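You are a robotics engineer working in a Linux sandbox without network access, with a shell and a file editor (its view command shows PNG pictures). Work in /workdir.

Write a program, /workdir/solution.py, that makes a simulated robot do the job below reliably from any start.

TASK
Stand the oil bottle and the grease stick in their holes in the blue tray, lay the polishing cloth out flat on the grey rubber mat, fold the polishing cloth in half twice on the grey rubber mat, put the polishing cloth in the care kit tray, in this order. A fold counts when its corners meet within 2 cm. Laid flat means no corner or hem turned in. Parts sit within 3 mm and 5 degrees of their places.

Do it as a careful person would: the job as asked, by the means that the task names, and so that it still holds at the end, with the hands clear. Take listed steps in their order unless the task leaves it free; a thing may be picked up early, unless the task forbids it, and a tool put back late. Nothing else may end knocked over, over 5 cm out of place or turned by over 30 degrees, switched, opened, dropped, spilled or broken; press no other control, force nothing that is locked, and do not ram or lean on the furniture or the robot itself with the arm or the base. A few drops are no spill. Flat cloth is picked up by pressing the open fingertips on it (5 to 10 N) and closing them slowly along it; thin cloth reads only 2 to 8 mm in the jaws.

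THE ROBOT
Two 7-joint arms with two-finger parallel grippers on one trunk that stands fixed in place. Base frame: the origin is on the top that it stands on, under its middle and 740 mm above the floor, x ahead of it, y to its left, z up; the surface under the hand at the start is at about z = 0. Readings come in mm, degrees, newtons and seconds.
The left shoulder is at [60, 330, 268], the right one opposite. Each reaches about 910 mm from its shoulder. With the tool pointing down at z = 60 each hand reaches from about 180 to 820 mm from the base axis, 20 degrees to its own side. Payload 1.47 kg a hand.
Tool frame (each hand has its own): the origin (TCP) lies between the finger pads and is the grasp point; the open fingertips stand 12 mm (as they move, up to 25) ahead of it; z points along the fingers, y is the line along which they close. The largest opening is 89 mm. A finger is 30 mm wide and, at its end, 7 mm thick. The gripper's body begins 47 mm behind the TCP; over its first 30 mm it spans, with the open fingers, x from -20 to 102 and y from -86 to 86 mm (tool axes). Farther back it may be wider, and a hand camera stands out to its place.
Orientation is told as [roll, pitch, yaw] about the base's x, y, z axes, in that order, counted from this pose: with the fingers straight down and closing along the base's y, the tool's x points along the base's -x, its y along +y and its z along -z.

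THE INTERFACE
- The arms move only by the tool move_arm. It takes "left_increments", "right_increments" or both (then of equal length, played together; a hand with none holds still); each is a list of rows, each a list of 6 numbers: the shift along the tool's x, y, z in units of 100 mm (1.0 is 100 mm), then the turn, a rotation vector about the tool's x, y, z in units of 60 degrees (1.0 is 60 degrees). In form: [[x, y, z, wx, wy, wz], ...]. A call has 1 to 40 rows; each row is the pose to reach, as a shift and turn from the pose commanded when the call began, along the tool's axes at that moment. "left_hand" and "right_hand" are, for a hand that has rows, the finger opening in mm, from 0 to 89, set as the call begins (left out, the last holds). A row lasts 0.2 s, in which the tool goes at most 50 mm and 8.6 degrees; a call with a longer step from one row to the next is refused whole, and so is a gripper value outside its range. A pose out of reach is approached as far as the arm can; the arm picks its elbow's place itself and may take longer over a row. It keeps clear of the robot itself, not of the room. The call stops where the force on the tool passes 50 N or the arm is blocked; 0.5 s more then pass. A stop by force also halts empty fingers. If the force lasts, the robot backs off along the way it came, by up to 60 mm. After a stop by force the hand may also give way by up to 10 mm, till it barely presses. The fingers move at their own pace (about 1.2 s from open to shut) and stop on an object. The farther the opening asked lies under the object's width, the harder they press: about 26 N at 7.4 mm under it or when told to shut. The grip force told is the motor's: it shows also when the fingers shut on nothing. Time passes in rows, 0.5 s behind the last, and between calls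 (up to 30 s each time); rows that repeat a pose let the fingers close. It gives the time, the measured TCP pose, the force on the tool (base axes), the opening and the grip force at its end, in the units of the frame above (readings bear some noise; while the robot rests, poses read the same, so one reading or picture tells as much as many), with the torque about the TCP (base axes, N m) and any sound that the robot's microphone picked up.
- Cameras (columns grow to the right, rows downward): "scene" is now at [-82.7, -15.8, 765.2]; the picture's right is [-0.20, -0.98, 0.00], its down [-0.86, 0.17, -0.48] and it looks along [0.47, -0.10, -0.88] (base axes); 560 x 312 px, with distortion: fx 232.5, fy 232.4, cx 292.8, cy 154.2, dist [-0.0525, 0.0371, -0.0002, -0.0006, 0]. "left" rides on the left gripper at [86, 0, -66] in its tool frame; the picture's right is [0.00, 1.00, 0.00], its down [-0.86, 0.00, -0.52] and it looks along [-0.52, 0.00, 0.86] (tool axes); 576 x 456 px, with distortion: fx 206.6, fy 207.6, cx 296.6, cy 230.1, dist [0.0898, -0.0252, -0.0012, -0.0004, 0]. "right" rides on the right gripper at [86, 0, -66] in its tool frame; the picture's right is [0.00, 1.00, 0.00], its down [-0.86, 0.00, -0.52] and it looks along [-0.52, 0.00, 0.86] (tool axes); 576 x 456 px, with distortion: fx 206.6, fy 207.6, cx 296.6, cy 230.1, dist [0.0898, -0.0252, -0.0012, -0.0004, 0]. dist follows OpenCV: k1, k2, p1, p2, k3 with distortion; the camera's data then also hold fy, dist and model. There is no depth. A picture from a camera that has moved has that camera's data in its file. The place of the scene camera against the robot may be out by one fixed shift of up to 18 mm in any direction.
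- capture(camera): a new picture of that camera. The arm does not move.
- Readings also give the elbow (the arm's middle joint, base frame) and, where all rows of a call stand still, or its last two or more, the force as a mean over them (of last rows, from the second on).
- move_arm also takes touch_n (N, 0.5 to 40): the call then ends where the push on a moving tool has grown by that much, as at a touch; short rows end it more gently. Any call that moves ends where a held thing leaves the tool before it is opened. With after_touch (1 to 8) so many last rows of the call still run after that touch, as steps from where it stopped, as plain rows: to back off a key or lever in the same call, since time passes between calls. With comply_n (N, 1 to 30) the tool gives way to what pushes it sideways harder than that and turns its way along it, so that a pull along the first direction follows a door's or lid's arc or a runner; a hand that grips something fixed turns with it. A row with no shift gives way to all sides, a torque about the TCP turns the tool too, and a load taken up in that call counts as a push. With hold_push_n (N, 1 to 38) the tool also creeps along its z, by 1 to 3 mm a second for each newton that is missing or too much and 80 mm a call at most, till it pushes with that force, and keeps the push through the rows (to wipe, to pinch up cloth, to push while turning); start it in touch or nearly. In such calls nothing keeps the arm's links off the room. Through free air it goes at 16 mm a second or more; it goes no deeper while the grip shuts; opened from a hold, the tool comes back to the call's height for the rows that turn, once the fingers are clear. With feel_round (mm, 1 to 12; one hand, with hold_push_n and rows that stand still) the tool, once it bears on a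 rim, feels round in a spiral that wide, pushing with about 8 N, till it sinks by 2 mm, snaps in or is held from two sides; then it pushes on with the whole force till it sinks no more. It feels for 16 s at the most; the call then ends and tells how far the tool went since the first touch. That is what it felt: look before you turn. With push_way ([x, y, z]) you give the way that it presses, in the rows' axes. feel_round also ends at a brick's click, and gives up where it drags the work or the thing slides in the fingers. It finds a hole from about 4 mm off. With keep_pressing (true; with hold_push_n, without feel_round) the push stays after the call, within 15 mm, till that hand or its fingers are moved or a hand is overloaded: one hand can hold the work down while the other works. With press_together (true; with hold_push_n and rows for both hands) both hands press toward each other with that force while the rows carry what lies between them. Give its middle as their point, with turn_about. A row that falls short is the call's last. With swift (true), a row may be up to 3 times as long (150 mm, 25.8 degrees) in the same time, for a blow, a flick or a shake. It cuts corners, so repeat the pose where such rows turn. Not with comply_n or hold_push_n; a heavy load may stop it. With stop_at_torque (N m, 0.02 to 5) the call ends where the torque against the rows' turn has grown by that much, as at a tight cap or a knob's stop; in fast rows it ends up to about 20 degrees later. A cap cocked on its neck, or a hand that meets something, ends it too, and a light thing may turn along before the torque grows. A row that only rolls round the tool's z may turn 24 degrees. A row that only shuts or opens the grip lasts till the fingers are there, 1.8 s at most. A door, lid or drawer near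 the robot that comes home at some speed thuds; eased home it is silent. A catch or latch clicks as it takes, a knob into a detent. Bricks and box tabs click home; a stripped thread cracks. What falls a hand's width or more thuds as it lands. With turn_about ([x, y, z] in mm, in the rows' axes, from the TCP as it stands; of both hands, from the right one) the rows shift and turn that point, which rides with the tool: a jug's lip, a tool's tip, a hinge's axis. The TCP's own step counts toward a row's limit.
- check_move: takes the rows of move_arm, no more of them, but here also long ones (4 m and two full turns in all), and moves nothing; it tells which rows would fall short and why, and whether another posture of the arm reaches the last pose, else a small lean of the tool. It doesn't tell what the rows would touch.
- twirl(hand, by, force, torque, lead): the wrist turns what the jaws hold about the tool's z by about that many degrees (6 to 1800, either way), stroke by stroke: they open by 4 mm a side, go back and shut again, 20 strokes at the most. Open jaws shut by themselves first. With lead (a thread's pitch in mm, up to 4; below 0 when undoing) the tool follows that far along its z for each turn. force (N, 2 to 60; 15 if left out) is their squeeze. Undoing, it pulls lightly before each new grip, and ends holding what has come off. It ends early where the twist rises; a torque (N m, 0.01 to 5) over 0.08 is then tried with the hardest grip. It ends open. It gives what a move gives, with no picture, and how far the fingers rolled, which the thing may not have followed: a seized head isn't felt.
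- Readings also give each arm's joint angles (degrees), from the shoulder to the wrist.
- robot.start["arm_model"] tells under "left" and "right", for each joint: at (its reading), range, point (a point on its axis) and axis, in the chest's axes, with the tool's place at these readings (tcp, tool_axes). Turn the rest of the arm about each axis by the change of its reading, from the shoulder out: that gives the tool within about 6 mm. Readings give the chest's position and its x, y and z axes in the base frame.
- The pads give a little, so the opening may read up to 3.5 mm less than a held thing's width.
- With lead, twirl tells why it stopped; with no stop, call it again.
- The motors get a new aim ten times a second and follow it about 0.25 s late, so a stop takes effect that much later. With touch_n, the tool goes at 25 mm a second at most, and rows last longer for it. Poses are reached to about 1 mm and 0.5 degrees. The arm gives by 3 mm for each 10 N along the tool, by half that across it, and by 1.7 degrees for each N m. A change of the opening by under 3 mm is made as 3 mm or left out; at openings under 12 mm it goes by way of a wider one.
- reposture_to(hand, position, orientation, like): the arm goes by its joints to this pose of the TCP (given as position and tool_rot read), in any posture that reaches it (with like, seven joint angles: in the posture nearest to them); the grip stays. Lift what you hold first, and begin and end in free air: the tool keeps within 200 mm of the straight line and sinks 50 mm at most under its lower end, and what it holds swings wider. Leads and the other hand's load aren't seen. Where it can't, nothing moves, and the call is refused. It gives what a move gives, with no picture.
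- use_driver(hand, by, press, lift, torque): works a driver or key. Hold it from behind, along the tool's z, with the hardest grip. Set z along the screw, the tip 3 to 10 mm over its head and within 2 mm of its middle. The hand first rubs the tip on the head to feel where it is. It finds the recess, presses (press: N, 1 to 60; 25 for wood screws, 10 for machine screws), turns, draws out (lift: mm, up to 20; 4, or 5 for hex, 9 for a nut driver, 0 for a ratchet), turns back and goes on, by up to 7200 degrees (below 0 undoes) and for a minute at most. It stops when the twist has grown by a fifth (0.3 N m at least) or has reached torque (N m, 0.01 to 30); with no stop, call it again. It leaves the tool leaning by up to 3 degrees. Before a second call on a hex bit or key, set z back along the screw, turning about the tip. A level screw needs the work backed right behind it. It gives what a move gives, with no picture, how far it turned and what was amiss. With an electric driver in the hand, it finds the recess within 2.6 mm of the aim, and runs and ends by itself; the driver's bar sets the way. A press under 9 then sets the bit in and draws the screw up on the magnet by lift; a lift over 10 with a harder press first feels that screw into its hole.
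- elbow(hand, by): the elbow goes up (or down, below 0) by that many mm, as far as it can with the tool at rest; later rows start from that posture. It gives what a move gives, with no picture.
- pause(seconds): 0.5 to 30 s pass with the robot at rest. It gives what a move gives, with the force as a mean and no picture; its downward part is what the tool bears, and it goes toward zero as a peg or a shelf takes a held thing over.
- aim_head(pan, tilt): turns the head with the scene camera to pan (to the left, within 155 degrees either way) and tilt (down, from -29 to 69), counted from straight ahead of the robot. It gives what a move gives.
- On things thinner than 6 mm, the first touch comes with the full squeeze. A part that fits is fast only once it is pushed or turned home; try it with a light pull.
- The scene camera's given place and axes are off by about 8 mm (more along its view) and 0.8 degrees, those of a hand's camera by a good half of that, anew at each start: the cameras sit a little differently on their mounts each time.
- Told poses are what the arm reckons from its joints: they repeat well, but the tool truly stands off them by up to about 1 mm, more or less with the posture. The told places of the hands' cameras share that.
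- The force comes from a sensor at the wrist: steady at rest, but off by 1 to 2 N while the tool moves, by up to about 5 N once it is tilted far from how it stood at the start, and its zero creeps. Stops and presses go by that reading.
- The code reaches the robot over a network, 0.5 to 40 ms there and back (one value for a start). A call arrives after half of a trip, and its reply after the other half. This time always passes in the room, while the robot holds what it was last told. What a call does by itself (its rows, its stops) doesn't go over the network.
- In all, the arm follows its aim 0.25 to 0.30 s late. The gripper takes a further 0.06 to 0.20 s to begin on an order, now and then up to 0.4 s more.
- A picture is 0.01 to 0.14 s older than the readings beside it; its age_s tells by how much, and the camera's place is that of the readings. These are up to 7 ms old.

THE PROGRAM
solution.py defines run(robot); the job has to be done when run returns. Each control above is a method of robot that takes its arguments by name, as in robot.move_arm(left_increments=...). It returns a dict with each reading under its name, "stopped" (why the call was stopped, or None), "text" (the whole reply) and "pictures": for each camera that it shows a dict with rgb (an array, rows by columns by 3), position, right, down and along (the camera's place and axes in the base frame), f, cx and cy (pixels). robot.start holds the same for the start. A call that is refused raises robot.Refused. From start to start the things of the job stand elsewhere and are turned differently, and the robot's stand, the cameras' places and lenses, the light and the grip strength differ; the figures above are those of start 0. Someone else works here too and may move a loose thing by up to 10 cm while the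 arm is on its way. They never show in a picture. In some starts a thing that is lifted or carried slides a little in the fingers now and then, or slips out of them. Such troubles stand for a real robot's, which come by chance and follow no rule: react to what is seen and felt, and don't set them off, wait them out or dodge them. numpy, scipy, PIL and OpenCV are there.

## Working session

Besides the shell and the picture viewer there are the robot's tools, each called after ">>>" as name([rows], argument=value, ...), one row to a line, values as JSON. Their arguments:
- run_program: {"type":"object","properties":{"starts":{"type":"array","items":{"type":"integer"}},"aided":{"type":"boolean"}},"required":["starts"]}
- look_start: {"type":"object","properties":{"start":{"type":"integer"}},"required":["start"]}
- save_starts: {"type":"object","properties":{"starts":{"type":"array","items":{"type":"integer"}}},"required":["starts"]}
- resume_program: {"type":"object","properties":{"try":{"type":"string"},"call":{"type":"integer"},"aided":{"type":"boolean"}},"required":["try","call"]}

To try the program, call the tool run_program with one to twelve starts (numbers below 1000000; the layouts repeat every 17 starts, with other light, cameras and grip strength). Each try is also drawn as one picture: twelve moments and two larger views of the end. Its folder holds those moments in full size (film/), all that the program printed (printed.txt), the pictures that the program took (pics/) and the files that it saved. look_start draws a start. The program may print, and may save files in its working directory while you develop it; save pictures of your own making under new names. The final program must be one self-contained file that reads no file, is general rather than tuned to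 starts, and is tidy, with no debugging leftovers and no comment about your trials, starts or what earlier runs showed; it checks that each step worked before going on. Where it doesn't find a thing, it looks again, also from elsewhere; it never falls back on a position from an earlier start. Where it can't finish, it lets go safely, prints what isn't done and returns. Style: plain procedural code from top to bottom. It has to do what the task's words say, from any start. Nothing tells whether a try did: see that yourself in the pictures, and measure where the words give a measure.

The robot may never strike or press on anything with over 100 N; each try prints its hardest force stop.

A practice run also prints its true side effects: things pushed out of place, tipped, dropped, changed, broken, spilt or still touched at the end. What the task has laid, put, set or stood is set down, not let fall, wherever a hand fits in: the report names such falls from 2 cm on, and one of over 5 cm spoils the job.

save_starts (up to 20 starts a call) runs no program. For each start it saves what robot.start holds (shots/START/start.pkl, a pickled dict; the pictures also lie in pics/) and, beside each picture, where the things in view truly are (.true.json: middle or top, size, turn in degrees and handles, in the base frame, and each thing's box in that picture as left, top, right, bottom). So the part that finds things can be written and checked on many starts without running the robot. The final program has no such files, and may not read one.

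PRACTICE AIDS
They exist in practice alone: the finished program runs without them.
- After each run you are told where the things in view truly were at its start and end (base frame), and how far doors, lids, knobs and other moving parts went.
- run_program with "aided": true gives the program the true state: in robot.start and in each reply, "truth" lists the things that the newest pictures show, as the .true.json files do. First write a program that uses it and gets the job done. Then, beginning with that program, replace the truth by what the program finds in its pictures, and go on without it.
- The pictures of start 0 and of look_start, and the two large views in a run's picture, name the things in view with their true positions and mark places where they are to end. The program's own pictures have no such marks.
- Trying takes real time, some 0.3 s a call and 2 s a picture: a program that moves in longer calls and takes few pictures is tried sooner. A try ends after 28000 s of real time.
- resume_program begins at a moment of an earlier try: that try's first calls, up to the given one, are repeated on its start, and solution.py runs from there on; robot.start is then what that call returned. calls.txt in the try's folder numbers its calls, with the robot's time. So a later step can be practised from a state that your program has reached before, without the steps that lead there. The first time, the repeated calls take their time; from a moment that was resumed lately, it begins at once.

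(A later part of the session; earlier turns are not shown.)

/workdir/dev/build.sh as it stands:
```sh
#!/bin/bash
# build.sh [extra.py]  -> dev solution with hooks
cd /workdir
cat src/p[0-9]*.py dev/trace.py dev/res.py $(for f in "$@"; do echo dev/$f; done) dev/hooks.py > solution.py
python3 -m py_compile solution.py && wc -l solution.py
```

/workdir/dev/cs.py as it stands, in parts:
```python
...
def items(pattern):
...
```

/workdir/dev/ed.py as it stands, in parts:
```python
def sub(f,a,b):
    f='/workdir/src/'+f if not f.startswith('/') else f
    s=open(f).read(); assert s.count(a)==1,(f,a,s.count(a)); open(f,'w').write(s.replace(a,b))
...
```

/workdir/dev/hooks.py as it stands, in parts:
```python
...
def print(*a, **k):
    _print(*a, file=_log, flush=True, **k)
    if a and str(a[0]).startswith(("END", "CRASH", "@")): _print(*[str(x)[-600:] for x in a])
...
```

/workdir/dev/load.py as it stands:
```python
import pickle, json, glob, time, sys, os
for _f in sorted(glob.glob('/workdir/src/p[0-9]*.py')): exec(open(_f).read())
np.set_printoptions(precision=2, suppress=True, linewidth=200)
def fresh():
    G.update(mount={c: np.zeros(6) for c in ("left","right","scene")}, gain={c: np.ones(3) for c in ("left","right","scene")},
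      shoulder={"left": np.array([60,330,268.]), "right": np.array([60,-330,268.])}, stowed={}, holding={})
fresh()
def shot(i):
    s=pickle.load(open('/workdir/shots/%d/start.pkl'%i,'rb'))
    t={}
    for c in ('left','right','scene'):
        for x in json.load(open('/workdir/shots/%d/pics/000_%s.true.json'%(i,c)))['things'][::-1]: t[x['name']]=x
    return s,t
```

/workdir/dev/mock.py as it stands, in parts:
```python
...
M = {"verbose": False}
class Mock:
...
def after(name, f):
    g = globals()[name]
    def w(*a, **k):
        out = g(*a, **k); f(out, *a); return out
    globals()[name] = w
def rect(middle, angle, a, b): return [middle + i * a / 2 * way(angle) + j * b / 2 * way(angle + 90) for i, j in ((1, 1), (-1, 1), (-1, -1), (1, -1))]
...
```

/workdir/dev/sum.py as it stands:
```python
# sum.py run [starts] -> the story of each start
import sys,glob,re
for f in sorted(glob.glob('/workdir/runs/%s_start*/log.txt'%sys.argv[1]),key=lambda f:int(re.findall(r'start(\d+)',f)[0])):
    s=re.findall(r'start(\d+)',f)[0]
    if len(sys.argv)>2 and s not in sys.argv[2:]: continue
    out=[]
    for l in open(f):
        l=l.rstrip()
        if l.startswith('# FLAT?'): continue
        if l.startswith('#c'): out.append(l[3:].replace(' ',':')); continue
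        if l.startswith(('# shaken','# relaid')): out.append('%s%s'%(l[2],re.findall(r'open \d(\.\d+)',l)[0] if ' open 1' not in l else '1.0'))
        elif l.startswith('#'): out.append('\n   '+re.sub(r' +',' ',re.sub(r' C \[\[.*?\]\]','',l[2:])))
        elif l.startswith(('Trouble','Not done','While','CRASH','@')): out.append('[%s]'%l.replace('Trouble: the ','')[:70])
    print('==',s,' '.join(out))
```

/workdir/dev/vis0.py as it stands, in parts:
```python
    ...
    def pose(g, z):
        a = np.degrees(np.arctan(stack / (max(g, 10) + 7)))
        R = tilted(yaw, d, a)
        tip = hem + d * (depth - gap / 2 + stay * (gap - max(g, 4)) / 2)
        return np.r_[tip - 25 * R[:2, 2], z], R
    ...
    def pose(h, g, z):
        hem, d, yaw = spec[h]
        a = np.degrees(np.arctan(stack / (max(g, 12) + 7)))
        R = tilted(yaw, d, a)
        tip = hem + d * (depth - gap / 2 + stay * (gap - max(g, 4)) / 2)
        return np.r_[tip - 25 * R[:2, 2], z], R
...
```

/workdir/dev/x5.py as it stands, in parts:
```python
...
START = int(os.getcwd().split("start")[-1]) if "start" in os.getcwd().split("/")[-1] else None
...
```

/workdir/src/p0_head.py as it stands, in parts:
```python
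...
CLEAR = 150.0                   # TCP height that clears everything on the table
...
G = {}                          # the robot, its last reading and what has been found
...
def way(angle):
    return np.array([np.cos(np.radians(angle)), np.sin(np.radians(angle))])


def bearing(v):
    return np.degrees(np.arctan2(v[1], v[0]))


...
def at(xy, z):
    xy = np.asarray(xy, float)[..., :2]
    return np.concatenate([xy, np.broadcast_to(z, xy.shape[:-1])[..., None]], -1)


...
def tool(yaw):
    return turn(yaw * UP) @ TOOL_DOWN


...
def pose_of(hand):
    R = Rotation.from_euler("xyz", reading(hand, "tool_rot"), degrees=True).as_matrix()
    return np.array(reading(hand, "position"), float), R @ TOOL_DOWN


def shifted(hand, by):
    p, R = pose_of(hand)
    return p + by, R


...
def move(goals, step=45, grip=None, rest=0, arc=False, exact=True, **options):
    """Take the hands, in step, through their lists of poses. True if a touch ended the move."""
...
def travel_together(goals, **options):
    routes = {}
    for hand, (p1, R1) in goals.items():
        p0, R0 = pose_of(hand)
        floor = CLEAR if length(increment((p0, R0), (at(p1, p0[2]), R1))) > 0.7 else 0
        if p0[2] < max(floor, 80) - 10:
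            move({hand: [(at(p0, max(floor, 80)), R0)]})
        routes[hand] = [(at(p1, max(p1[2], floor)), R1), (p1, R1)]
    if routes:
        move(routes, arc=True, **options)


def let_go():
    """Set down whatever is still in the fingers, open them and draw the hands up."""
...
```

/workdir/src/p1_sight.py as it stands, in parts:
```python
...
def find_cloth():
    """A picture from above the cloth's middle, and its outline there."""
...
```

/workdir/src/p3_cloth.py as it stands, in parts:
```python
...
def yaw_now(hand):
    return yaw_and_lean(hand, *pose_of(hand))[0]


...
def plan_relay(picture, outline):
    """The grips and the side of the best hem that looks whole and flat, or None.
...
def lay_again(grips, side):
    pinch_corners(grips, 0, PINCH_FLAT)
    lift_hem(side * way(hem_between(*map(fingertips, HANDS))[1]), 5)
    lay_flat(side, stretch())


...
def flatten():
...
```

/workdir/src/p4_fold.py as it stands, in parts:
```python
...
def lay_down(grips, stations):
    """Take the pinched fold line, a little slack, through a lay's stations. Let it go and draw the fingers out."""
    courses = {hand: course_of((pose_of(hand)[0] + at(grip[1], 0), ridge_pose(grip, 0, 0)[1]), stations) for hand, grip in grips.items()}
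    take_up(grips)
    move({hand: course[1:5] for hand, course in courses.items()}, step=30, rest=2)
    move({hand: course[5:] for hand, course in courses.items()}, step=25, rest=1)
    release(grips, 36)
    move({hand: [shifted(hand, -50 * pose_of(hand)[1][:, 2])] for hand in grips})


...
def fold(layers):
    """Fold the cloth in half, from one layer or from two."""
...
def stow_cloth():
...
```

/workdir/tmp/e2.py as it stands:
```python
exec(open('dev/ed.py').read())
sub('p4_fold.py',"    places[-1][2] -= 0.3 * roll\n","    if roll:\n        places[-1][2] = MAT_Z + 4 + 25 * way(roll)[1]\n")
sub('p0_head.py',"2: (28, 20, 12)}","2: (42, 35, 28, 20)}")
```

```bash
cd /workdir; cat > tmp/t5.py <<'EOF'
exec(open('/workdir/dev/mock.py').read())
D={"truth":{}}
def _cloth(): return ""
def true_corners(): return np.array(D["truth"]["polishing cloth"]["own_corners"], float)
def settruth(c,mid): D["truth"]["polishing cloth"]={"own_corners":at(np.array(c),np.array([4,6,9,16.])),"centre":at(mid,5)}; D["truth"]["care kit tray"]={"centre":[0,0,0]}
def _f(out,n):
    if n==2:
        c=G['cloth']+82*G['body']+82*G['loose']; settruth([c+np.random.randn(2)*4 for _ in range(4)],G['cloth']); G['tops']=[np.array([1,0,0,1],bool),np.array([0,0,1,1],bool)]
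after('fold',_f)
def _d(*a):
    across=way(bearing(G['body'])+90)*M['s']; c=G['cloth']+82*G['body']+82*across; settruth([c,c,c,c-15*G['body']],G['cloth'])
after('draw_into_bay',_d)
exec(open('/workdir/dev/x5.py').read())
for k,f in enumerate('ABAB'):
    Mock(f); START=k; M['s']=(1,1,-1,-1)[k]; G['folds']=None; G['cloth']=None; M.update(cloth=rect(*G['mat'],330,330),taut=[280]*20); M['verbose']=False
    settruth(M['cloth'],G['mat'][0]); G['reading']['t']=0
    flatten(); lay_again(*plan_relay(*find_cloth()))
    fold(1); print('body1',G['body']); fold(2); print('body2',G['body'],'loose',G['loose']); stow_cloth(); let_go()
EOF
timeout 550 python3 tmp/t5.py 2>&1 | grep -v '^#c\|FLAT' | cut -c1-170
```

```text
# relaid t0 
# FOLD1 T-B (319 out  85) zB 9 zT 6 | T-B (319 out -85) zB16 zT 4 t0 
body1 [-0.5   0.87]
# FOLD2 r35 (  1   0 z 4) ( -0  -6 z 6) ( -0   6 z 9) ( -8   0 z16) max 15 t0 
body2 [-1. -0.] loose [0. 1.]
move r [591. -94. 150.] [35. -7. 85.] J7 119 OVER 12
move r [488. -84. 345.] [ 0.  0. 87.] J7 122 OVER 12
# WIPED [9. 1.] (  1   0 z 4) ( -0  -6 z 6) ( -0   6 z 9) ( -8   0 z16) max 15 t0 
# PATTED (  1   0 z 4) ( -0  -6 z 6) ( -0   6 z 9) ( -8   0 z16) max 15 t0 
# pinched g4.5 (  1   0 z 4) ( -0  -6 z 6) ( -0   6 z 9) ( -8   0 z16) max 15 t0 
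# DRAWN shallow (  0   0 z 4) (  0   0 z 6) (  0   0 z 9) (-15  -0 z16) max 19 t0 
# in bay [[82.0, 82.0], [82.0, 82.0], [82.0, 82.0], [67.0, 82.0]] loose away tray [0, 0, 0]
# WALLWIPE (  0   0 z 4) (  0   0 z 6) (  0   0 z 9) (-15  -0 z16) max 19 t0 
# in bay [[82.0, 82.0], [82.0, 82.0], [82.0, 82.0], [67.0, 82.0]] tray [0, 0, 0]
# PATTED (  0   0 z 4) (  0   0 z 6) (  0   0 z 9) (-15  -0 z16) max 19 t0 
# STOWED t0 
# relaid t0 
# FOLD1 T-B (319 out  85) zB 9 zT 6 | T-B (319 out -85) zB16 zT 4 t0 
body1 [-0.5   0.87]
move r [558. -64.  79.] [42. -6. 85.] J7 124 OVER 6
# FOLD2 r42 (  2  -3 z 4) (  4  -3 z 6) ( -6   6 z 9) ( -8  -7 z16) max 17 t0 
body2 [-1. -0.] loose [0. 1.]
move r [558. -64. 150.] [42. -6. 85.] J7 124 OVER 13
move r [ 404. -491.  300.] [ 0.  0. 35.] J7 120 OVER 13
# WIPED [12.  9.] (  2  -3 z 4) (  4  -3 z 6) ( -6   6 z 9) ( -8  -7 z16) max 17 t0 
# PATTED (  2  -3 z 4) (  4  -3 z 6) ( -6   6 z 9) ( -8  -7 z16) max 17 t0 
# pinched g4.5 (  2  -3 z 4) (  4  -3 z 6) ( -6   6 z 9) ( -8  -7 z16) max 17 t0 
# DRAWN deep (  0   0 z 4) (  0   0 z 6) (  0   0 z 9) (-15  -0 z16) max 19 t0 
# in bay [[82.0, 82.0], [82.0, 82.0], [82.0, 82.0], [67.0, 82.0]] loose away tray [0, 0, 0]
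# WALLWIPE (  0   0 z 4) (  0   0 z 6) (  0   0 z 9) (-15  -0 z16) max 19 t0 
# in bay [[82.0, 82.0], [82.0, 82.0], [82.0, 82.0], [67.0, 82.0]] tray [0, 0, 0]
# PATTED (  0   0 z 4) (  0   0 z 6) (  0   0 z 9) (-15  -0 z16) max 19 t0 
# STOWED t0 
# relaid t0 
# FOLD1 T-B (319 out  85) zB 9 zT 6 | T-B (319 out -85) zB16 zT 4 t0 
body1 [-0.5   0.87]
# FOLD2 r35 ( -4  -1 z 4) (  1   1 z 6) (  4   1 z 9) ( -6  -2 z16) max 12 t0 
body2 [-1. -0.] loose [0. 1.]
move r [591. -94. 150.] [35. -7. 85.] J7 119 OVER 12
move r [488. -84. 345.] [ 0.  0. 87.] J7 122 OVER 12
# WIPED [9. 0.] ( -4  -1 z 4) (  1   1 z 6) (  4   1 z 9) ( -6  -2 z16) max 12 t0 
# PATTED ( -4  -1 z 4) (  1   1 z 6) (  4   1 z 9) ( -6  -2 z16) max 12 t0 
# pinched g4.5 ( -4  -1 z 4) (  1   1 z 6) (  4   1 z 9) ( -6  -2 z16) max 12 t0 
# DRAWN shallow ( -0   0 z 4) ( -0   0 z 6) ( -0   0 z 9) (-15   0 z16) max 19 t0 
# in bay [[82.0, 82.0], [82.0, 82.0], [82.0, 82.0], [67.0, 82.0]] loose to strip tray [0, 0, 0]
# PINWIPE ( -0   0 z 4) ( -0   0 z 6) ( -0   0 z 9) (-15   0 z16) max 19 t0 
# in bay [[82.0, 82.0], [82.0, 82.0], [82.0, 82.0], [67.0, 82.0]] tray [0, 0, 0]
# PATTED ( -0   0 z 4) ( -0   0 z 6) ( -0   0 z 9) (-15   0 z16) max 19 t0 
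# STOWED t0 
# relaid t0 
# FOLD1 T-B (319 out  85) zB 9 zT 6 | T-B (319 out -85) zB16 zT 4 t0 
body1 [-0.5   0.87]
move r [558. -64.  79.] [42. -6. 85.] J7 124 OVER 6
# FOLD2 r42 (  1  -1 z 4) (  5   2 z 6) ( -5  -1 z 9) ( -2  -2 z16) max 13 t0 
body2 [-1. -0.] loose [0. 1.]
move r [558. -64. 150.] [42. -6. 85.] J7 124 OVER 13
move r [ 404. -491.  300.] [ 0.  0. 35.] J7 120 OVER 13
# WIPED [6. 0.] (  1  -1 z 4) (  5   2 z 6) ( -5  -1 z 9) ( -2  -2 z16) max 13 t0 
# PATTED (  1  -1 z 4) (  5   2 z 6) ( -5  -1 z 9) ( -2  -2 z16) max 13 t0 
# pinched g4.5 (  1  -1 z 4) (  5   2 z 6) ( -5  -1 z 9) ( -2  -2 z16) max 13 t0 
# DRAWN deep ( -0   0 z 4) ( -0   0 z 6) ( -0   0 z 9) (-15   0 z16) max 19 t0 
# in bay [[82.0, 82.0], [82.0, 82.0], [82.0, 82.0], [67.0, 82.0]] loose to strip tray [0, 0, 0]
# PINWIPE ( -0   0 z 4) ( -0   0 z 6) ( -0   0 z 9) (-15   0 z16) max 19 t0 
# in bay [[82.0, 82.0], [82.0, 82.0], [82.0, 82.0], [67.0, 82.0]] tray [0, 0, 0]
# PATTED ( -0   0 z 4) ( -0   0 z 6) ( -0   0 z 9) (-15   0 z16) max 19 t0 
# STOWED t0 
```

```bash
cd /workdir; for f in runs/086_start*/log.txt runs/084_start*/log.txt; do echo $f $(grep '>> plan_fold' $f | sed 's/.*, \(\[[^]]*\]\), \(\[[^]]*\]\)) (cpu.*/\1 \2/'); done | cut -c1-200
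```

```text
runs/086_start17/log.txt [506.1 -22.6] [-0.5 0.9] [491.1 3.4] [-1. -0.]
runs/086_start18/log.txt [436.2 -22.9] [-0.5 0.9] [451.2 3.1] [-1. -0.]
runs/086_start19/log.txt [435.4 -21.8] [-0.5 0.9] [450.4 4.2] [-1. -0.]
runs/086_start20/log.txt
runs/086_start22/log.txt [436.1 -20.9] [-0.5 0.9] [451.1 5.1] [-1. -0.]
runs/086_start24/log.txt [505.7 -22.5] [-0.5 0.9] [490.7 3.5] [-1. -0.]
runs/086_start27/log.txt [491.8 3.6] [-0.5 -0.9] [491.8 3.6] [-1. -0.]
runs/086_start28/log.txt
runs/086_start30/log.txt [507.3 -22. ] [-0.5 0.9] [492.3 4. ] [-1. -0.]
runs/086_start31/log.txt [506.3 -22.3] [-0.5 0.9] [491.3 3.7] [-1. -0.]
runs/086_start32/log.txt [435.7 -22.1] [-0.5 0.9] [450.7 3.9] [-1. -0.]
runs/086_start33/log.txt [435.7 -22.6] [-0.5 0.9] [450.7 3.4] [-1. -0.]
runs/084_start1/log.txt [421.3 4.4] [-0.5 0.9] [421.3 4.4] [-1. -0.]
runs/084_start11/log.txt [491.2 3.6] [-0.5 0.9] [491.2 3.6] [-1. -0.]
runs/084_start12/log.txt [491.7 4.7] [-0.5 0.9] [491.7 4.7] [-1. -0.]
runs/084_start13/log.txt [491.3 4.5] [-0.5 0.9] [491.3 4.5] [-1. -0.]
runs/084_start14/log.txt [490.8 3.4] [-0.5 0.9] [490.8 3.4] [-1. -0.]
runs/084_start15/log.txt [421.1 2.6] [-0.5 0.9] [421.1 2.6] [-1. -0.]
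runs/084_start3/log.txt
runs/084_start4/log.txt [491.5 3.8] [-0.5 0.9] [491.5 3.8] [-1. -0.]
runs/084_start5/log.txt [421.2 4.3] [-0.5 0.9] [421.2 4.3] [-1. -0.]
runs/084_start6/log.txt [491.9 4.2] [-0.5 0.9] [491.9 4.2] [-1. -0.]
runs/084_start8/log.txt [491.4 3.9] [-0.5 0.9] [491.4 3.9] [-1. -0.]
runs/084_start9/log.txt [492. 4.6] [-0.5 0.9] [492. 4.6] [-1. -0.]
```

```bash
cd /workdir; cat > tmp/e3.py <<'EOF'
exec(open('dev/ed.py').read())
sub('p4_fold.py',"""    move({hand: [shifted(hand, -50 * pose_of(hand)[1][:, 2])] for hand in grips})
""","""    away = {hand: shifted(hand, -50 * pose_of(hand)[1][:, 2]) for hand in grips}
    move({hand: [pose, (at(pose[0], CLEAR), tool(yaw_now(hand)))] for hand, pose in away.items()}, exact=False)
""")
sub('p0_head.py',"move({hand: [(at(p0, max(floor, 80)), R0)]})","move({hand: [(at(p0, max(floor, 80)), R0)]}, exact=False)")
EOF
python3 tmp/e3.py; dev/build.sh x5.py; timeout 300 python3 tmp/t5.py 2>&1 | grep 'OVER\|Error\|STOWED' | cut -c1-170
```

```text
2038 solution.py
# STOWED t0 
move r [558. -64. 150.] [ 0.  0. 87.] J7 121 OVER 6
# STOWED t0 
# STOWED t0 
move r [558. -64. 150.] [ 0.  0. 87.] J7 121 OVER 6
# STOWED t0 
```

>>> run_program(starts=[100,101,102,103,104,106,107,108,109,110,111,112], aided=true)

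```text
start 100: the program ran to its end; ended at 500 s after 283 calls; force stops 0; side effects: none; picture: runs/087_start100/film.png
truly, at the start (base frame, mm): rail oil bottle middle [336.0, -303.0, 47.0], turned 12.0 degrees; grease stick middle [272.0, -375.0, 32.0], turned 173.0 degrees; polishing cloth middle [125.0, -162.0, 17.0], its own corners [[20.0, -184.0, 1.0], [87.0, -81.0, 1.0], [232.0, -181.0, 1.0], [237.0, -277.0, 2.0]], 30% lying open; grey rubber mat top [421.0, 4.0, 3.0], turned 45.0 degrees; care kit tray top [696.0, 223.0, 4.0], turned 45.0 degrees
truly, at the end (base frame, mm): rail oil bottle middle [547.0, 277.0, 53.0], turned 89.0 degrees; grease stick middle [642.0, 374.0, 38.0], turned -82.0 degrees; polishing cloth middle [674.0, 205.0, 8.0], its own corners [[562.0, 199.0, 6.0], [564.0, 197.0, 8.0], [564.0, 210.0, 10.0], [562.0, 201.0, 5.0]], 27% lying open; grey rubber mat top [421.0, 4.0, 3.0], turned 45.0 degrees; care kit tray top [697.0, 223.0, 4.0], turned 45.0 degrees; ball bearing middle [357.0, 582.0, 11.0], turned 51.0 degrees; ball bearing middle [398.0, 623.0, 11.0], turned 52.0 degrees; spare bearing bin middle [375.0, 644.0, 35.0], turned 47.0 degrees; ball bearing middle [314.0, 620.0, 11.0], turned 52.0 degrees; ball bearing middle [435.0, 668.0, 11.0], turned 43.0 degrees; ball bearing middle [353.0, 665.0, 11.0], turned 46.0 degrees; ball bearing middle [392.0, 705.0, 11.0], turned 42.0 degrees; care kit tray middle [675.0, 244.0, 15.0], turned 45.0 degrees
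END C [[562,199,6],[564,197,8],[564,210,10],[562,201,5]] top 23 open 0.27 r [547 277  53] t0 g [642 374  38] t0 real 1220

start 101: the program ran to its end; ended at 515 s after 279 calls; force stops 0; side effects: none; picture: runs/087_start101/film.png
truly, at the start (base frame, mm): rail oil bottle middle [310.0, -296.0, 47.0], turned -97.0 degrees; grease stick middle [271.0, -350.0, 32.0], turned 58.0 degrees; polishing cloth middle [114.0, -156.0, 19.0], its own corners [[46.0, -236.0, 1.0], [29.0, -123.0, 3.0], [211.0, -136.0, 1.0], [266.0, -220.0, 1.0]], 29% lying open; grey rubber mat top [421.0, 4.0, 3.0], turned 45.0 degrees; care kit tray top [696.0, 223.0, 4.0], turned 45.0 degrees; care kit tray middle [675.0, 244.0, 15.0], turned 45.0 degrees
truly, at the end (base frame, mm): rail oil bottle middle [545.0, 278.0, 53.0], turned -23.0 degrees; grease stick middle [640.0, 374.0, 38.0], turned 156.0 degrees; polishing cloth middle [684.0, 215.0, 8.0], its own corners [[567.0, 211.0, 10.0], [572.0, 214.0, 8.0], [582.0, 222.0, 5.0], [571.0, 210.0, 12.0]], 26% lying open; grey rubber mat top [421.0, 4.0, 3.0], turned 45.0 degrees; care kit tray top [696.0, 223.0, 4.0], turned 45.0 degrees; ball bearing middle [357.0, 582.0, 11.0], turned 51.0 degrees; ball bearing middle [398.0, 623.0, 11.0], turned 52.0 degrees; spare bearing bin middle [375.0, 644.0, 35.0], turned 47.0 degrees; ball bearing middle [314.0, 620.0, 11.0], turned 52.0 degrees; ball bearing middle [435.0, 668.0, 11.0], turned 43.0 degrees; ball bearing middle [353.0, 665.0, 11.0], turned 46.0 degrees; ball bearing middle [392.0, 705.0, 11.0], turned 42.0 degrees; care kit tray middle [675.0, 245.0, 15.0], turned 45.0 degrees
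END C [[567,211,10],[572,214,8],[582,222,5],[571,210,12]] top 31 open 0.26 r [545 278  53] t0 g [640 374  38] t0 real 1251

start 102: the program ran to its end; ended at 688 s after 397 calls; force stops 0; side effects: none; picture: runs/087_start102/film.png
truly, at the start (base frame, mm): rail oil bottle middle [362.0, -334.0, 47.0], turned -113.0 degrees; grease stick middle [228.0, -424.0, 32.0], turned -62.0 degrees; polishing cloth middle [166.0, -133.0, 21.0], its own corners [[68.0, -195.0, 1.0], [131.0, -88.0, 1.0], [266.0, -163.0, 1.0], [211.0, -272.0, 1.0]], 29% lying open; grey rubber mat top [491.0, 4.0, 3.0], turned 45.0 degrees; care kit tray top [767.0, 223.0, 4.0], turned 45.0 degrees
truly, at the end (base frame, mm): rail oil bottle middle [616.0, 276.0, 53.0], turned -32.0 degrees; grease stick middle [712.0, 374.0, 38.0], turned 56.0 degrees; polishing cloth middle [483.0, 22.0, 5.0], its own corners [[715.0, 3.0, 4.0], [489.0, 224.0, 4.0], [305.0, -11.0, 17.0], [461.0, -198.0, 14.0]], 88% lying open; grey rubber mat top [491.0, 4.0, 3.0], turned 45.0 degrees; care kit tray top [767.0, 223.0, 4.0], turned 45.0 degrees; ball bearing middle [428.0, 582.0, 11.0], turned 51.0 degrees; ball bearing middle [385.0, 620.0, 11.0], turned 52.0 degrees; spare bearing bin middle [445.0, 644.0, 35.0], turned 47.0 degrees; ball bearing middle [469.0, 623.0, 11.0], turned 52.0 degrees; ball bearing middle [423.0, 665.0, 11.0], turned 46.0 degrees; ball bearing middle [506.0, 668.0, 11.0], turned 43.0 degrees; ball bearing middle [462.0, 705.0, 11.0], turned 42.0 degrees
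@ out of time
END C [[715,3,4],[489,224,4],[305,-11,17],[461,-198,14]] top 19 open 0.88 r [616 276  53] t0 g [712 374  38] t0 real 1786

start 103: the program ran to its end; ended at 667 s after 386 calls; force stops 0; side effects: none; picture: runs/087_start103/film.png
truly, at the start (base frame, mm): rail oil bottle middle [341.0, -310.0, 47.0], turned 86.0 degrees; grease stick middle [238.0, -353.0, 32.0], turned 35.0 degrees; polishing cloth middle [94.0, -140.0, 21.0], its own corners [[26.0, -224.0, 1.0], [30.0, -101.0, 3.0], [213.0, -136.0, 1.0], [172.0, -257.0, 1.0]], 29% lying open; grey rubber mat top [421.0, 4.0, 3.0], turned 45.0 degrees; care kit tray top [696.0, 223.0, 4.0], turned 45.0 degrees; care kit tray middle [675.0, 244.0, 15.0], turned 45.0 degrees
truly, at the end (base frame, mm): rail oil bottle middle [549.0, 276.0, 53.0], turned 164.0 degrees; grease stick middle [643.0, 372.0, 38.0], turned 135.0 degrees; polishing cloth middle [409.0, -9.0, 5.0], its own corners [[642.0, -32.0, 4.0], [421.0, 204.0, 4.0], [185.0, 14.0, 4.0], [408.0, -223.0, 4.0]], 94% lying open; grey rubber mat top [421.0, 4.0, 3.0], turned 45.0 degrees; care kit tray top [699.0, 223.0, 4.0], turned 45.0 degrees; ball bearing middle [398.0, 623.0, 11.0], turned 52.0 degrees; spare bearing bin middle [375.0, 644.0, 35.0], turned 47.0 degrees; ball bearing middle [435.0, 668.0, 11.0], turned 43.0 degrees; ball bearing middle [353.0, 665.0, 11.0], turned 46.0 degrees; ball bearing middle [392.0, 705.0, 11.0], turned 42.0 degrees; care kit tray middle [677.0, 244.0, 15.0], turned 45.0 degrees
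@ out of time
END C [[642,-32,4],[421,204,4],[185,14,4],[408,-223,4]] top 24 open 0.94 r [549 276  53] t0 g [643 372  38] t0 real 1840

start 104: the program ran to its end; ended at 689 s after 377 calls; force stops 0; side effects: none; picture: runs/087_start104/film.png
truly, at the start (base frame, mm): rail oil bottle middle [335.0, -291.0, 47.0], turned 10.0 degrees; grease stick middle [269.0, -391.0, 32.0], turned 32.0 degrees; polishing cloth middle [149.0, -114.0, 21.0], its own corners [[71.0, -188.0, 1.0], [102.0, -72.0, 1.0], [257.0, -110.0, 4.0], [263.0, -213.0, 1.0]], 30% lying open; grey rubber mat top [421.0, 4.0, 3.0], turned 45.0 degrees; care kit tray top [696.0, 223.0, 4.0], turned 45.0 degrees
truly, at the end (base frame, mm): rail oil bottle middle [547.0, 277.0, 53.0], turned 79.0 degrees; grease stick middle [643.0, 374.0, 38.0], turned 136.0 degrees; polishing cloth middle [696.0, 232.0, 11.0], its own corners [[585.0, 233.0, 5.0], [588.0, 230.0, 9.0], [586.0, 234.0, 7.0], [588.0, 230.0, 7.0]], 24% lying open; grey rubber mat top [421.0, 4.0, 3.0], turned 45.0 degrees; care kit tray top [697.0, 223.0, 4.0], turned 45.0 degrees; ball bearing middle [357.0, 582.0, 11.0], turned 51.0 degrees; ball bearing middle [398.0, 623.0, 11.0], turned 52.0 degrees; spare bearing bin middle [375.0, 644.0, 35.0], turned 47.0 degrees; ball bearing middle [314.0, 620.0, 11.0], turned 52.0 degrees; ball bearing middle [435.0, 668.0, 11.0], turned 43.0 degrees; ball bearing middle [353.0, 665.0, 11.0], turned 46.0 degrees; ball bearing middle [392.0, 705.0, 11.0], turned 42.0 degrees; care kit tray middle [676.0, 244.0, 15.0], turned 45.0 degrees
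END C [[585,233,5],[588,230,9],[586,234,7],[588,230,7]] top 40 open 0.24 r [547 277  53] t0 g [643 374  38] t0 real 1692

start 106: the program ran to its end; ended at 711 s after 380 calls; force stops 0; side effects: none; picture: runs/087_start106/film.png
truly, at the start (base frame, mm): rail oil bottle middle [424.0, -268.0, 47.0], turned 171.0 degrees; grease stick middle [254.0, -351.0, 32.0], turned 160.0 degrees; polishing cloth middle [186.0, -189.0, 21.0], its own corners [[85.0, -235.0, 1.0], [143.0, -126.0, 1.0], [287.0, -209.0, 1.0], [264.0, -322.0, 1.0]], 32% lying open; grey rubber mat top [491.0, 4.0, 3.0], turned 45.0 degrees; care kit tray top [767.0, 223.0, 4.0], turned 45.0 degrees
truly, at the end (base frame, mm): rail oil bottle middle [616.0, 278.0, 53.0], turned -119.0 degrees; grease stick middle [254.0, -351.0, 32.0], turned 160.0 degrees; polishing cloth middle [569.0, -32.0, 12.0], its own corners [[700.0, 0.0, 8.0], [631.0, 92.0, 4.0], [521.0, -21.0, 4.0], [426.0, -141.0, 4.0]], 35% lying open; grey rubber mat top [491.0, 4.0, 3.0], turned 45.0 degrees; care kit tray top [767.0, 223.0, 4.0], turned 45.0 degrees; ball bearing middle [428.0, 582.0, 11.0], turned 51.0 degrees; spare bearing bin middle [445.0, 644.0, 35.0], turned 47.0 degrees; ball bearing middle [469.0, 623.0, 11.0], turned 52.0 degrees; ball bearing middle [423.0, 665.0, 11.0], turned 46.0 degrees; ball bearing middle [506.0, 668.0, 11.0], turned 43.0 degrees; ball bearing middle [462.0, 705.0, 11.0], turned 42.0 degrees; care kit tray middle [746.0, 244.0, 15.0], turned 45.0 degrees
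@ out of time
END C [[700,0,8],[631,92,4],[521,-21,4],[426,-141,4]] top 32 open 0.35 r [616 278  53] t0 g [ 254 -351   32] t0 real 2015

start 107: the program ran to its end; ended at 964 s after 579 calls; force stops 1, the hardest at 50 N; side effects: none; picture: runs/087_start107/film.png
truly, at the start (base frame, mm): rail oil bottle middle [328.0, -231.0, 47.0], turned 63.0 degrees; grease stick middle [249.0, -431.0, 32.0], turned 11.0 degrees; polishing cloth middle [151.0, -128.0, 20.0], its own corners [[69.0, -194.0, 1.0], [106.0, -78.0, 1.0], [282.0, -141.0, 6.0], [219.0, -255.0, 1.0]], 30% lying open; grey rubber mat top [421.0, 4.0, 3.0], turned 45.0 degrees; care kit tray top [696.0, 223.0, 4.0], turned 45.0 degrees; care kit tray middle [675.0, 244.0, 15.0], turned 45.0 degrees
truly, at the end (base frame, mm): rail oil bottle middle [547.0, 276.0, 53.0], turned 120.0 degrees; grease stick middle [643.0, 372.0, 38.0], turned 126.0 degrees; polishing cloth middle [686.0, 218.0, 10.0], its own corners [[562.0, 219.0, 5.0], [586.0, 215.0, 5.0], [594.0, 225.0, 5.0], [568.0, 219.0, 9.0]], 28% lying open; grey rubber mat top [421.0, 4.0, 3.0], turned 45.0 degrees; care kit tray top [697.0, 222.0, 4.0], turned 45.0 degrees; ball bearing middle [357.0, 582.0, 11.0], turned 51.0 degrees; ball bearing middle [398.0, 623.0, 11.0], turned 52.0 degrees; spare bearing bin middle [375.0, 644.0, 35.0], turned 47.0 degrees; ball bearing middle [314.0, 620.0, 11.0], turned 52.0 degrees; ball bearing middle [435.0, 668.0, 11.0], turned 43.0 degrees; ball bearing middle [353.0, 665.0, 11.0], turned 46.0 degrees; ball bearing middle [392.0, 705.0, 11.0], turned 42.0 degrees; care kit tray middle [676.0, 243.0, 15.0], turned 45.0 degrees
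END C [[562,219,5],[586,215,5],[594,225,5],[568,219,9]] top 34 open 0.28 r [547 276  53] t0 g [643 372  38] t0 real 2258

start 108: the program ran to its end; ended at 651 s after 363 calls; force stops 0; side effects: none; picture: runs/087_start108/film.png
truly, at the start (base frame, mm): rail oil bottle middle [393.0, -293.0, 47.0], turned 39.0 degrees; grease stick middle [324.0, -353.0, 32.0], turned 163.0 degrees; polishing cloth middle [208.0, -165.0, 19.0], its own corners [[120.0, -215.0, 1.0], [166.0, -111.0, 1.0], [317.0, -199.0, 1.0], [258.0, -293.0, 1.0]], 30% lying open; grey rubber mat top [491.0, 4.0, 3.0], turned 45.0 degrees; care kit tray top [767.0, 223.0, 4.0], turned 45.0 degrees; care kit tray middle [746.0, 244.0, 15.0], turned 45.0 degrees
truly, at the end (base frame, mm): rail oil bottle middle [617.0, 277.0, 53.0], turned 112.0 degrees; grease stick middle [713.0, 374.0, 38.0], turned -120.0 degrees; polishing cloth middle [519.0, -4.0, 6.0], its own corners [[678.0, 37.0, 5.0], [505.0, -232.0, 18.0], [287.0, 17.0, 10.0], [546.0, 191.0, 4.0]], 88% lying open; grey rubber mat top [491.0, 4.0, 3.0], turned 45.0 degrees; care kit tray top [767.0, 223.0, 4.0], turned 45.0 degrees; spare bearing bin middle [445.0, 644.0, 35.0], turned 47.0 degrees; ball bearing middle [469.0, 623.0, 11.0], turned 52.0 degrees; ball bearing middle [423.0, 665.0, 11.0], turned 46.0 degrees; ball bearing middle [506.0, 668.0, 11.0], turned 43.0 degrees; ball bearing middle [462.0, 705.0, 11.0], turned 42.0 degrees
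@ out of time
END C [[678,37,5],[505,-232,18],[287,17,10],[546,191,4]] top 22 open 0.88 r [617 277  53] t0 g [713 374  38] t0 real 2027

start 109: the program ran to its end; ended at 718 s after 414 calls; force stops 1, the hardest at 50 N; side effects: none; picture: runs/087_start109/film.png
truly, at the start (base frame, mm): rail oil bottle middle [389.0, -267.0, 47.0], turned 133.0 degrees; grease stick middle [273.0, -380.0, 32.0], turned -116.0 degrees; polishing cloth middle [200.0, -181.0, 23.0], its own corners [[94.0, -222.0, 1.0], [164.0, -114.0, 1.0], [308.0, -204.0, 1.0], [315.0, -289.0, 1.0]], 29% lying open; grey rubber mat top [491.0, 4.0, 3.0], turned 45.0 degrees; care kit tray top [767.0, 223.0, 4.0], turned 45.0 degrees
truly, at the end (base frame, mm): rail oil bottle middle [617.0, 277.0, 53.0], turned -158.0 degrees; grease stick middle [713.0, 374.0, 38.0], turned -13.0 degrees; polishing cloth middle [520.0, 8.0, 6.0], its own corners [[525.0, 242.0, 4.0], [742.0, -4.0, 12.0], [501.0, -216.0, 5.0], [297.0, 11.0, 7.0]], 93% lying open; grey rubber mat top [491.0, 4.0, 3.0], turned 45.0 degrees; care kit tray top [767.0, 223.0, 4.0], turned 45.0 degrees; ball bearing middle [428.0, 582.0, 11.0], turned 51.0 degrees; spare bearing bin middle [445.0, 644.0, 35.0], turned 47.0 degrees; ball bearing middle [469.0, 623.0, 11.0], turned 52.0 degrees; ball bearing middle [423.0, 665.0, 11.0], turned 46.0 degrees; ball bearing middle [506.0, 668.0, 11.0], turned 43.0 degrees; ball bearing middle [462.0, 705.0, 11.0], turned 42.0 degrees
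@ out of time
END C [[525,242,4],[742,-4,12],[501,-216,5],[297,11,7]] top 27 open 0.93 r [617 277  53] t0 g [713 374  38] t0 real 2127

start 110: the program ran to its end; ended at 871 s after 515 calls; force stops 0; side effects: none; picture: runs/087_start110/film.png
truly, at the start (base frame, mm): rail oil bottle middle [296.0, -363.0, 47.0], turned -149.0 degrees; grease stick middle [366.0, -320.0, 32.0], turned -125.0 degrees; polishing cloth middle [203.0, -164.0, 20.0], its own corners [[122.0, -221.0, 1.0], [141.0, -112.0, 1.0], [316.0, -171.0, 1.0], [338.0, -253.0, 1.0]], 29% lying open; grey rubber mat top [491.0, 4.0, 3.0], turned 45.0 degrees; care kit tray top [767.0, 223.0, 4.0], turned 45.0 degrees
truly, at the end (base frame, mm): rail oil bottle middle [616.0, 277.0, 53.0], turned -60.0 degrees; grease stick middle [713.0, 374.0, 38.0], turned -37.0 degrees; polishing cloth middle [753.0, 207.0, 8.0], its own corners [[649.0, 208.0, 6.0], [645.0, 210.0, 10.0], [635.0, 199.0, 13.0], [639.0, 193.0, 5.0]], 28% lying open; grey rubber mat top [491.0, 4.0, 3.0], turned 45.0 degrees; care kit tray top [767.0, 223.0, 4.0], turned 45.0 degrees; spare bearing bin middle [445.0, 644.0, 35.0], turned 47.0 degrees; ball bearing middle [469.0, 623.0, 11.0], turned 52.0 degrees; ball bearing middle [423.0, 665.0, 11.0], turned 46.0 degrees; ball bearing middle [506.0, 668.0, 11.0], turned 43.0 degrees; ball bearing middle [462.0, 705.0, 11.0], turned 42.0 degrees
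END C [[649,208,6],[645,210,10],[635,199,13],[639,193,5]] top 19 open 0.28 r [616 277  53] t0 g [713 374  38] t0 real 2485

start 111: the program ran to its end; ended at 518 s after 269 calls; force stops 0; side effects: none; picture: runs/087_start111/film.png
truly, at the start (base frame, mm): rail oil bottle middle [381.0, -262.0, 47.0], turned 49.0 degrees; grease stick middle [341.0, -375.0, 32.0], turned 75.0 degrees; polishing cloth middle [222.0, -111.0, 23.0], its own corners [[154.0, -186.0, 1.0], [157.0, -67.0, 1.0], [311.0, -87.0, 4.0], [229.0, -199.0, 4.0]], 29% lying open; grey rubber mat top [491.0, 4.0, 3.0], turned 45.0 degrees; care kit tray top [767.0, 223.0, 4.0], turned 45.0 degrees; care kit tray middle [746.0, 244.0, 15.0], turned 45.0 degrees
truly, at the end (base frame, mm): rail oil bottle middle [615.0, 278.0, 53.0], turned 112.0 degrees; grease stick middle [711.0, 375.0, 38.0], turned 167.0 degrees; polishing cloth middle [770.0, 221.0, 8.0], its own corners [[657.0, 214.0, 6.0], [658.0, 211.0, 7.0], [657.0, 211.0, 11.0], [665.0, 220.0, 5.0]], 25% lying open; grey rubber mat top [491.0, 4.0, 3.0], turned 45.0 degrees; care kit tray top [766.0, 224.0, 4.0], turned 45.0 degrees; spare bearing bin middle [445.0, 644.0, 35.0], turned 47.0 degrees; ball bearing middle [469.0, 623.0, 11.0], turned 52.0 degrees; ball bearing middle [423.0, 665.0, 11.0], turned 46.0 degrees; ball bearing middle [506.0, 668.0, 11.0], turned 43.0 degrees; ball bearing middle [462.0, 705.0, 11.0], turned 42.0 degrees
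END C [[657,214,6],[658,211,7],[657,211,11],[665,220,5]] top 24 open 0.25 r [615 278  53] t0 g [711 375  38] t0 real 1272

start 112: the program ran to its end; ended at 742 s after 418 calls; force stops 0; side effects: none; picture: runs/087_start112/film.png
truly, at the start (base frame, mm): rail oil bottle middle [284.0, -412.0, 47.0], turned 117.0 degrees; grease stick middle [319.0, -365.0, 32.0], turned -125.0 degrees; polishing cloth middle [210.0, -163.0, 17.0], its own corners [[133.0, -238.0, 1.0], [137.0, -117.0, 1.0], [326.0, -134.0, 3.0], [357.0, -206.0, 1.0]], 31% lying open; grey rubber mat top [491.0, 4.0, 3.0], turned 45.0 degrees; care kit tray top [767.0, 223.0, 4.0], turned 45.0 degrees
truly, at the end (base frame, mm): rail oil bottle middle [616.0, 278.0, 53.0], turned -148.0 degrees; grease stick middle [712.0, 375.0, 38.0], turned -34.0 degrees; polishing cloth middle [527.0, -27.0, 9.0], its own corners [[324.0, 26.0, 27.0], [508.0, -11.0, 5.0], [662.0, 33.0, 4.0], [489.0, -236.0, 6.0]], 67% lying open; grey rubber mat top [491.0, 4.0, 3.0], turned 45.0 degrees; care kit tray top [767.0, 224.0, 4.0], turned 45.0 degrees; spare bearing bin middle [445.0, 643.0, 35.0], turned 47.0 degrees; ball bearing middle [469.0, 623.0, 11.0], turned 52.0 degrees; ball bearing middle [424.0, 665.0, 11.0], turned 46.0 degrees; ball bearing middle [506.0, 668.0, 11.0], turned 43.0 degrees; ball bearing middle [463.0, 705.0, 11.0], turned 42.0 degrees
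@ out of time
END C [[324,26,27],[508,-11,5],[662,33,4],[489,-236,6]] top 37 open 0.67 r [616 278  53] t0 g [712 375  38] t0 real 2081
```

```bash
cd /workdir; python3 dev/sum.py 087 | cut -c1-420
```

```text
== 100 s.99 2:f2(4,z4) 1:f3(1,z4) 0:f3(4,z4) 3:f7(8,z4) 3:f5(6,z4) 
   FLAT sides [330. 337. 334. 332.] z [4. 4. 4. 4.] t293 top 9 open 1.00 
   FOLD1 T-B ( 4 out 0) zB 4 zT 5 | T-B ( 4 out -2) zB 5 zT 6 t334 top 14 open 0.51 
   FOLD2 r42 ( -5 -0 z 4) ( 0 -0 z 5) ( 4 1 z 7) ( -3 -1 z 9) max 10 t385 top 33 open 0.26 
   WIPED [7. 0.] ( -5 -0 z 4) ( 0 -0 z 5) ( 4 1 z 7) ( 1 -1 z 9) max 10 t434 top 33 open 0.26 
   pinched g12.7 ( -7 1 z 4) ( 2 -0 z 5) ( 6 -0 z 6) ( 3 -1 z 8) max 13 t454 top 25 open 0.25 gap12.7 
   DRAWN shallow ( -4 2 z 5) ( 1 -1 z 6) ( 3 -0 z12) (-15 4 z10) max 18 t463 top 24 open 0.26 
   in bay [[87.0, 81.0], [91.0, 78.0], [93.0, 79.0], [76.0, 84.0]] loose to strip tray [675.0, 245.0, 15.0] 
   WALLWIPE ( -1 2 z 5) ( 1 0 z 6) ( 1 -3 z17) ( -8 7 z11) max 14 t484 top 23 open 0.27 
   in bay [[113.0, 77.0], [115.0, 75.0], [115.0, 72.0], [106.0, 81.0]] tray [675.0, 244.0, 15.0] 
   PATTED ( -1 2 z 5) ( 0 0 z 6) ( 0 -2 z 8) ( -9 7 z10) max 13 t492 top 23 open 0.27 
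   STOWED t497 top 23 open 0.27
== 101 s1.0 3:f5(2,z4) 0:f3(4,z5) 1:f16(16,z13) 1:f7(9,z8) 1:f3(6,z7) 2:f5(2,z7) 
   FLAT sides [330. 325. 335. 338.] z [5. 7. 7. 4.] t318 top 12 open 0.99 
   FOLD1 T-B ( 2 out -4) zB 4 zT 6 | T-B ( 3 out 2) zB 4 zT18 t367 top 18 open 0.51 
   FOLD2 r42 ( -3 -6 z 4) ( -2 4 z 8) ( 4 3 z 9) ( -4 -9 z14) max 15 t421 top 32 open 0.27 
   WIPED [8. 9.] ( -3 -6 z 4) ( -1 4 z 6) ( 5 3 z 7) ( 2 -1 z10) max 12 t472 top 37 open 0.26 
   pinched g12.9 ( -7 -5 z 4) ( 0 3 z 6) ( 6 1 z 7) ( 5 -3 z10) max 15 t493 top 37 open 0.23 gap12.0 
   DRAWN deep (-10 -1 z 5) ( 2 -0 z 8) ( 8 1 z10) ( 6 -2 z12) max 19 t502 top 31 open 0.26 
   in bay [[84.0, 76.0], [96.0, 78.0], [102.0, 79.0], [100.0, 76.0]] loose to strip tray [675.0, 245.0, 15.0] 
   STOWED t512 top 31 open 0.26
== 102 s.94 [left hand lost its hold] r.94 3:f6(5,z6) 0:f7(3,z4) 0:f5(6,z4) 1:f22(42,z6) 1:f23(43,z6) [cloth is no longer where it was] [right hand lost its hold] s.80 r.88 [@ out of time]
== 103 [right hand lost its hold] s.94 [right hand lost its hold] r.82 [right hand lost its hold] r.88 s.96 [right hand lost its hold] [@ out of time]
== 104 s.89 [right hand lost its hold] r.94 r1.0 1:f3(1,z4) 2:f5(4,z4) 3:f5(6,z4) 0:f3(4,z4) 
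   FLAT sides [333. 337. 328. 333.] z [4. 4. 4. 4.] t504 top 15 open 1.00 
   FOLD1 T-B ( 4 out -3) zB 4 zT 5 | T-B ( 6 out 7) zB 7 zT 9 t546 top 19 open 0.52 
   FOLD2 r42 ( -4 1 z 4) ( 2 -4 z 4) ( 2 2 z 5) ( 0 -5 z 8) max 8 t594 top 37 open 0.26 
   WIPED [2. 3.] ( -4 1 z 4) ( 2 -4 z 4) ( 2 2 z 5) ( 0 -3 z 8) max 8 t644 top 37 open 0.26 
   pinched g7.2 ( -4 1 z 4) ( 2 -4 z 4) ( 2 2 z 5) ( 2 -2 z 7) max 8 t666 top 35 open 0.23 gap7.2 
   DRAWN shallow ( 0 1 z 5) ( 0 -3 z 7) ( -1 1 z 7) ( 0 -3 z 9) max 6 t675 top 40 open 0.24 
   in bay [[76.0, 84.0], [76.0, 79.0], [75.0, 84.0], [76.0, 79.0]] loose to strip tray [676.0, 244.0, 15.0] 
   STOWED t686 top 40 open 0.24
== 106 [grease stick is no longer where it was] [grease stick is no longer where it was] [grease stick is no longer where it was] [grease stick is no longer where it was] [left hand fell short of its aim] s.77 [left hand lost its hold] [cloth is no longer where it was] s.35 [@ out of time]
== 107 s.72 r.76 [left hand lost its hold] s.99 2:f3(6,z8) 3:f13(9,z18) 3:f8(5,z16) 3:f8(3,z16) 3:f8(4,z16) 0:f4(8,z4) 1:f8(9,z11) 1:f3(6,z5) 
   FLAT sides [334. 334. 335. 330.] z [ 4. 5. 8. 16.] t552 top 16 open 0.99 [right hand lost its hold] 
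   STOP stopped in row 2 (right hand): the force on the tool passed its limit at 50 N (the readings are from after the stop); th [22.5, 8.6, 2.2, 145.2, -2.3, 26.2, 30.1] [-3.8, 8.6, 59.7, 151.1, -16.5, 25.8, 157.5] [right hand lost its hold] r.96 3:f25(33,z4) 3:f20(21,z4) 3:f12(11,z4) 3:f4(5,z6) 0:f4(3,z4) 1:f10(13,z4) 1:f5(9,z4) 2:f19(22,z4) 2:f19(20,z4) 2:f3(5,z4) 
   FLAT sides [334. 336. 335. 333.] z [4. 4. 4. 6.] t780 top 12 open 1.00 
   FOLD1 T-B ( 3 out -10) zB 5 zT 4 | T-B ( 3 out 6) zB 4 zT 4 t823 top 24 open 0.51 
   FOLD2 r42 ( -7 -4 z 4) ( 3 -6 z 4) ( 4 10 z 4) (-14 4 z 7) max 20 t869 top 41 open 0.26 
   WIPED [18. 2.] (-10 -4 z 4) ( 0 -6 z 4) ( 9 10 z 4) ( 6 5 z 9) max 24 t919 top 37 open 0.27 
   pinched g4.8 (-10 -4 z 4) ( 0 -6 z 4) ( 10 10 z 4) ( 4 6 z 9) max 24 t940 top 38 open 0.23 gap2.8 
   DRAWN deep (-13 -6 z 5) ( -0 -7 z 5) ( 14 13 z 5) ( 9 8 z 9) max 33 t950 top 34 open 0.28 
   in bay [[74.0, 75.0], [87.0, 73.0], [101.0, 93.0], [97.0, 89.0]] loose to strip tray [676.0, 243.0, 15.0] 
   STOWED t961 top 34 open 0.28
== 108 [oil bottle has slid in the fingers] [left hand lost its hold] s.42 [left hand lost its hold] s.88 [@ out of time]
== 109 s.94 [left hand lost its hold] s.94 [left hand lost its hold] 
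   STOP stopped in row 2 (left hand): the force on the tool passed its limit at 50 N (the readings are from after the stop); the [-13.7, -2.5, 44.9, 159.9, 16.2, 22.5, -12.4] [40.2, -20.1, 3.5, 170.5, 2.5, 29.7, -108.3] s.93 [@ out of time]
== 110 s.30 s.47 s1.0 1:f7(6,z4) 1:f7(6,z4) 1:f7(5,z4) 1:f7(5,z4) 2:f6(9,z7) 3:f16(8,z4) 3:f9(2,z4) 3:f7(4,z4) 3:f7(5,z4) 0:f9(3,z4) 0:f3(3,z4) 
   FLAT sides [336. 333. 330. 330.] z [4. 4. 7. 4.] t657 top 14 open 0.98 
   FOLD1 T-B ( 3 out -2) zB 7 zT 7 | T-B ( 5 out -1) zB 8 zT 9 t698 top 18 open 0.51 
   FOLD2 r35 ( -5 -3 z 4) ( 4 -3 z 4) ( 2 5 z11) ( -5 -5 z13) max 13 t745 top 28 open 0.27 
   WIPED [9. 6.] ( -7 -3 z 4) ( 4 -3 z 4) ( 2 6 z12) ( 0 -3 z13) max 15 t788 top 22 open 0.27 
   PATTED ( -7 -3 z 4) ( 4 -3 z 4) ( 2 6 z10) ( 0 -2 z12) max 14 t795 top 22 open 0.27 
   pinched g6.3 ( -8 -3 z 5) ( 5 -3 z 4) ( 4 5 z11) ( 2 -2 z12) max 16 t824 top 27 open 0.24 gap2.4 
   DRAWN shallow (-12 -1 z 6) ( 6 -3 z 5) ( 5 4 z11) (-12 3 z10) max 19 t833 top 21 open 0.28 
   in bay [[84.0, 75.0], [102.0, 72.0], [101.0, 80.0], [84.0, 79.0]] loose to strip tray [746.0, 244.0, 15.0] 
   PINWIPE (-11 0 z 7) ( 7 -3 z 5) ( 4 3 z15) (-10 4 z11) max 19 t852 top 19 open 0.27 
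   in bay [[95.0, 74.0], [113.0, 70.0], [109.0, 77.0], [96.0, 77.0]] tray [746.0, 244.0, 15.0] 
   PATTED (-11 -0 z 6) ( 6 -4 z 5) ( 5 4 z13) (-10 4 z10) max 19 t861 top 19 open 0.28 
   STOWED t867 top 19 open 0.28
== 111 s.97 2:f4(4,z5) 1:f5(3,z5) 0:f9(6,z4) 0:f5(7,z4) 3:f5(3,z8) 
   FLAT sides [335. 321. 338. 329.] z [4. 5. 5. 8.] t320 top 12 open 0.97 
   FOLD1 T-B ( 3 out 7) zB 4 zT 7 | T-B ( 0 out -7) zB 6 zT11 t370 top 20 open 0.51 
   FOLD2 r35 ( -8 2 z 4) ( 3 2 z 4) ( 5 -4 z 5) ( 0 0 z11) max 14 t423 top 23 open 0.27 
   WIPED [5. 0.] ( -9 2 z 4) ( 3 2 z 4) ( 5 -4 z 5) ( 3 -1 z10) max 15 t466 top 22 open 0.26 
   pinched g9.7 (-10 2 z 4) ( 3 1 z 4) ( 6 -4 z 5) ( 4 -2 z11) max 17 t495 top 38 open 0.23 gap6.4 
   DRAWN deep ( -7 -0 z 5) ( 3 1 z 6) ( 4 -1 z 7) ( 5 -1 z11) max 13 t505 top 24 open 0.25 
   in bay [[75.0, 69.0], [85.0, 71.0], [87.0, 68.0], [87.0, 69.0]] loose to strip tray [745.0, 245.0, 15.0] 
   STOWED t515 top 24 open 0.25
== 112 s.97 [left hand lost its hold] s.92 r.98 r.95 s.67 [@ out of time]
```

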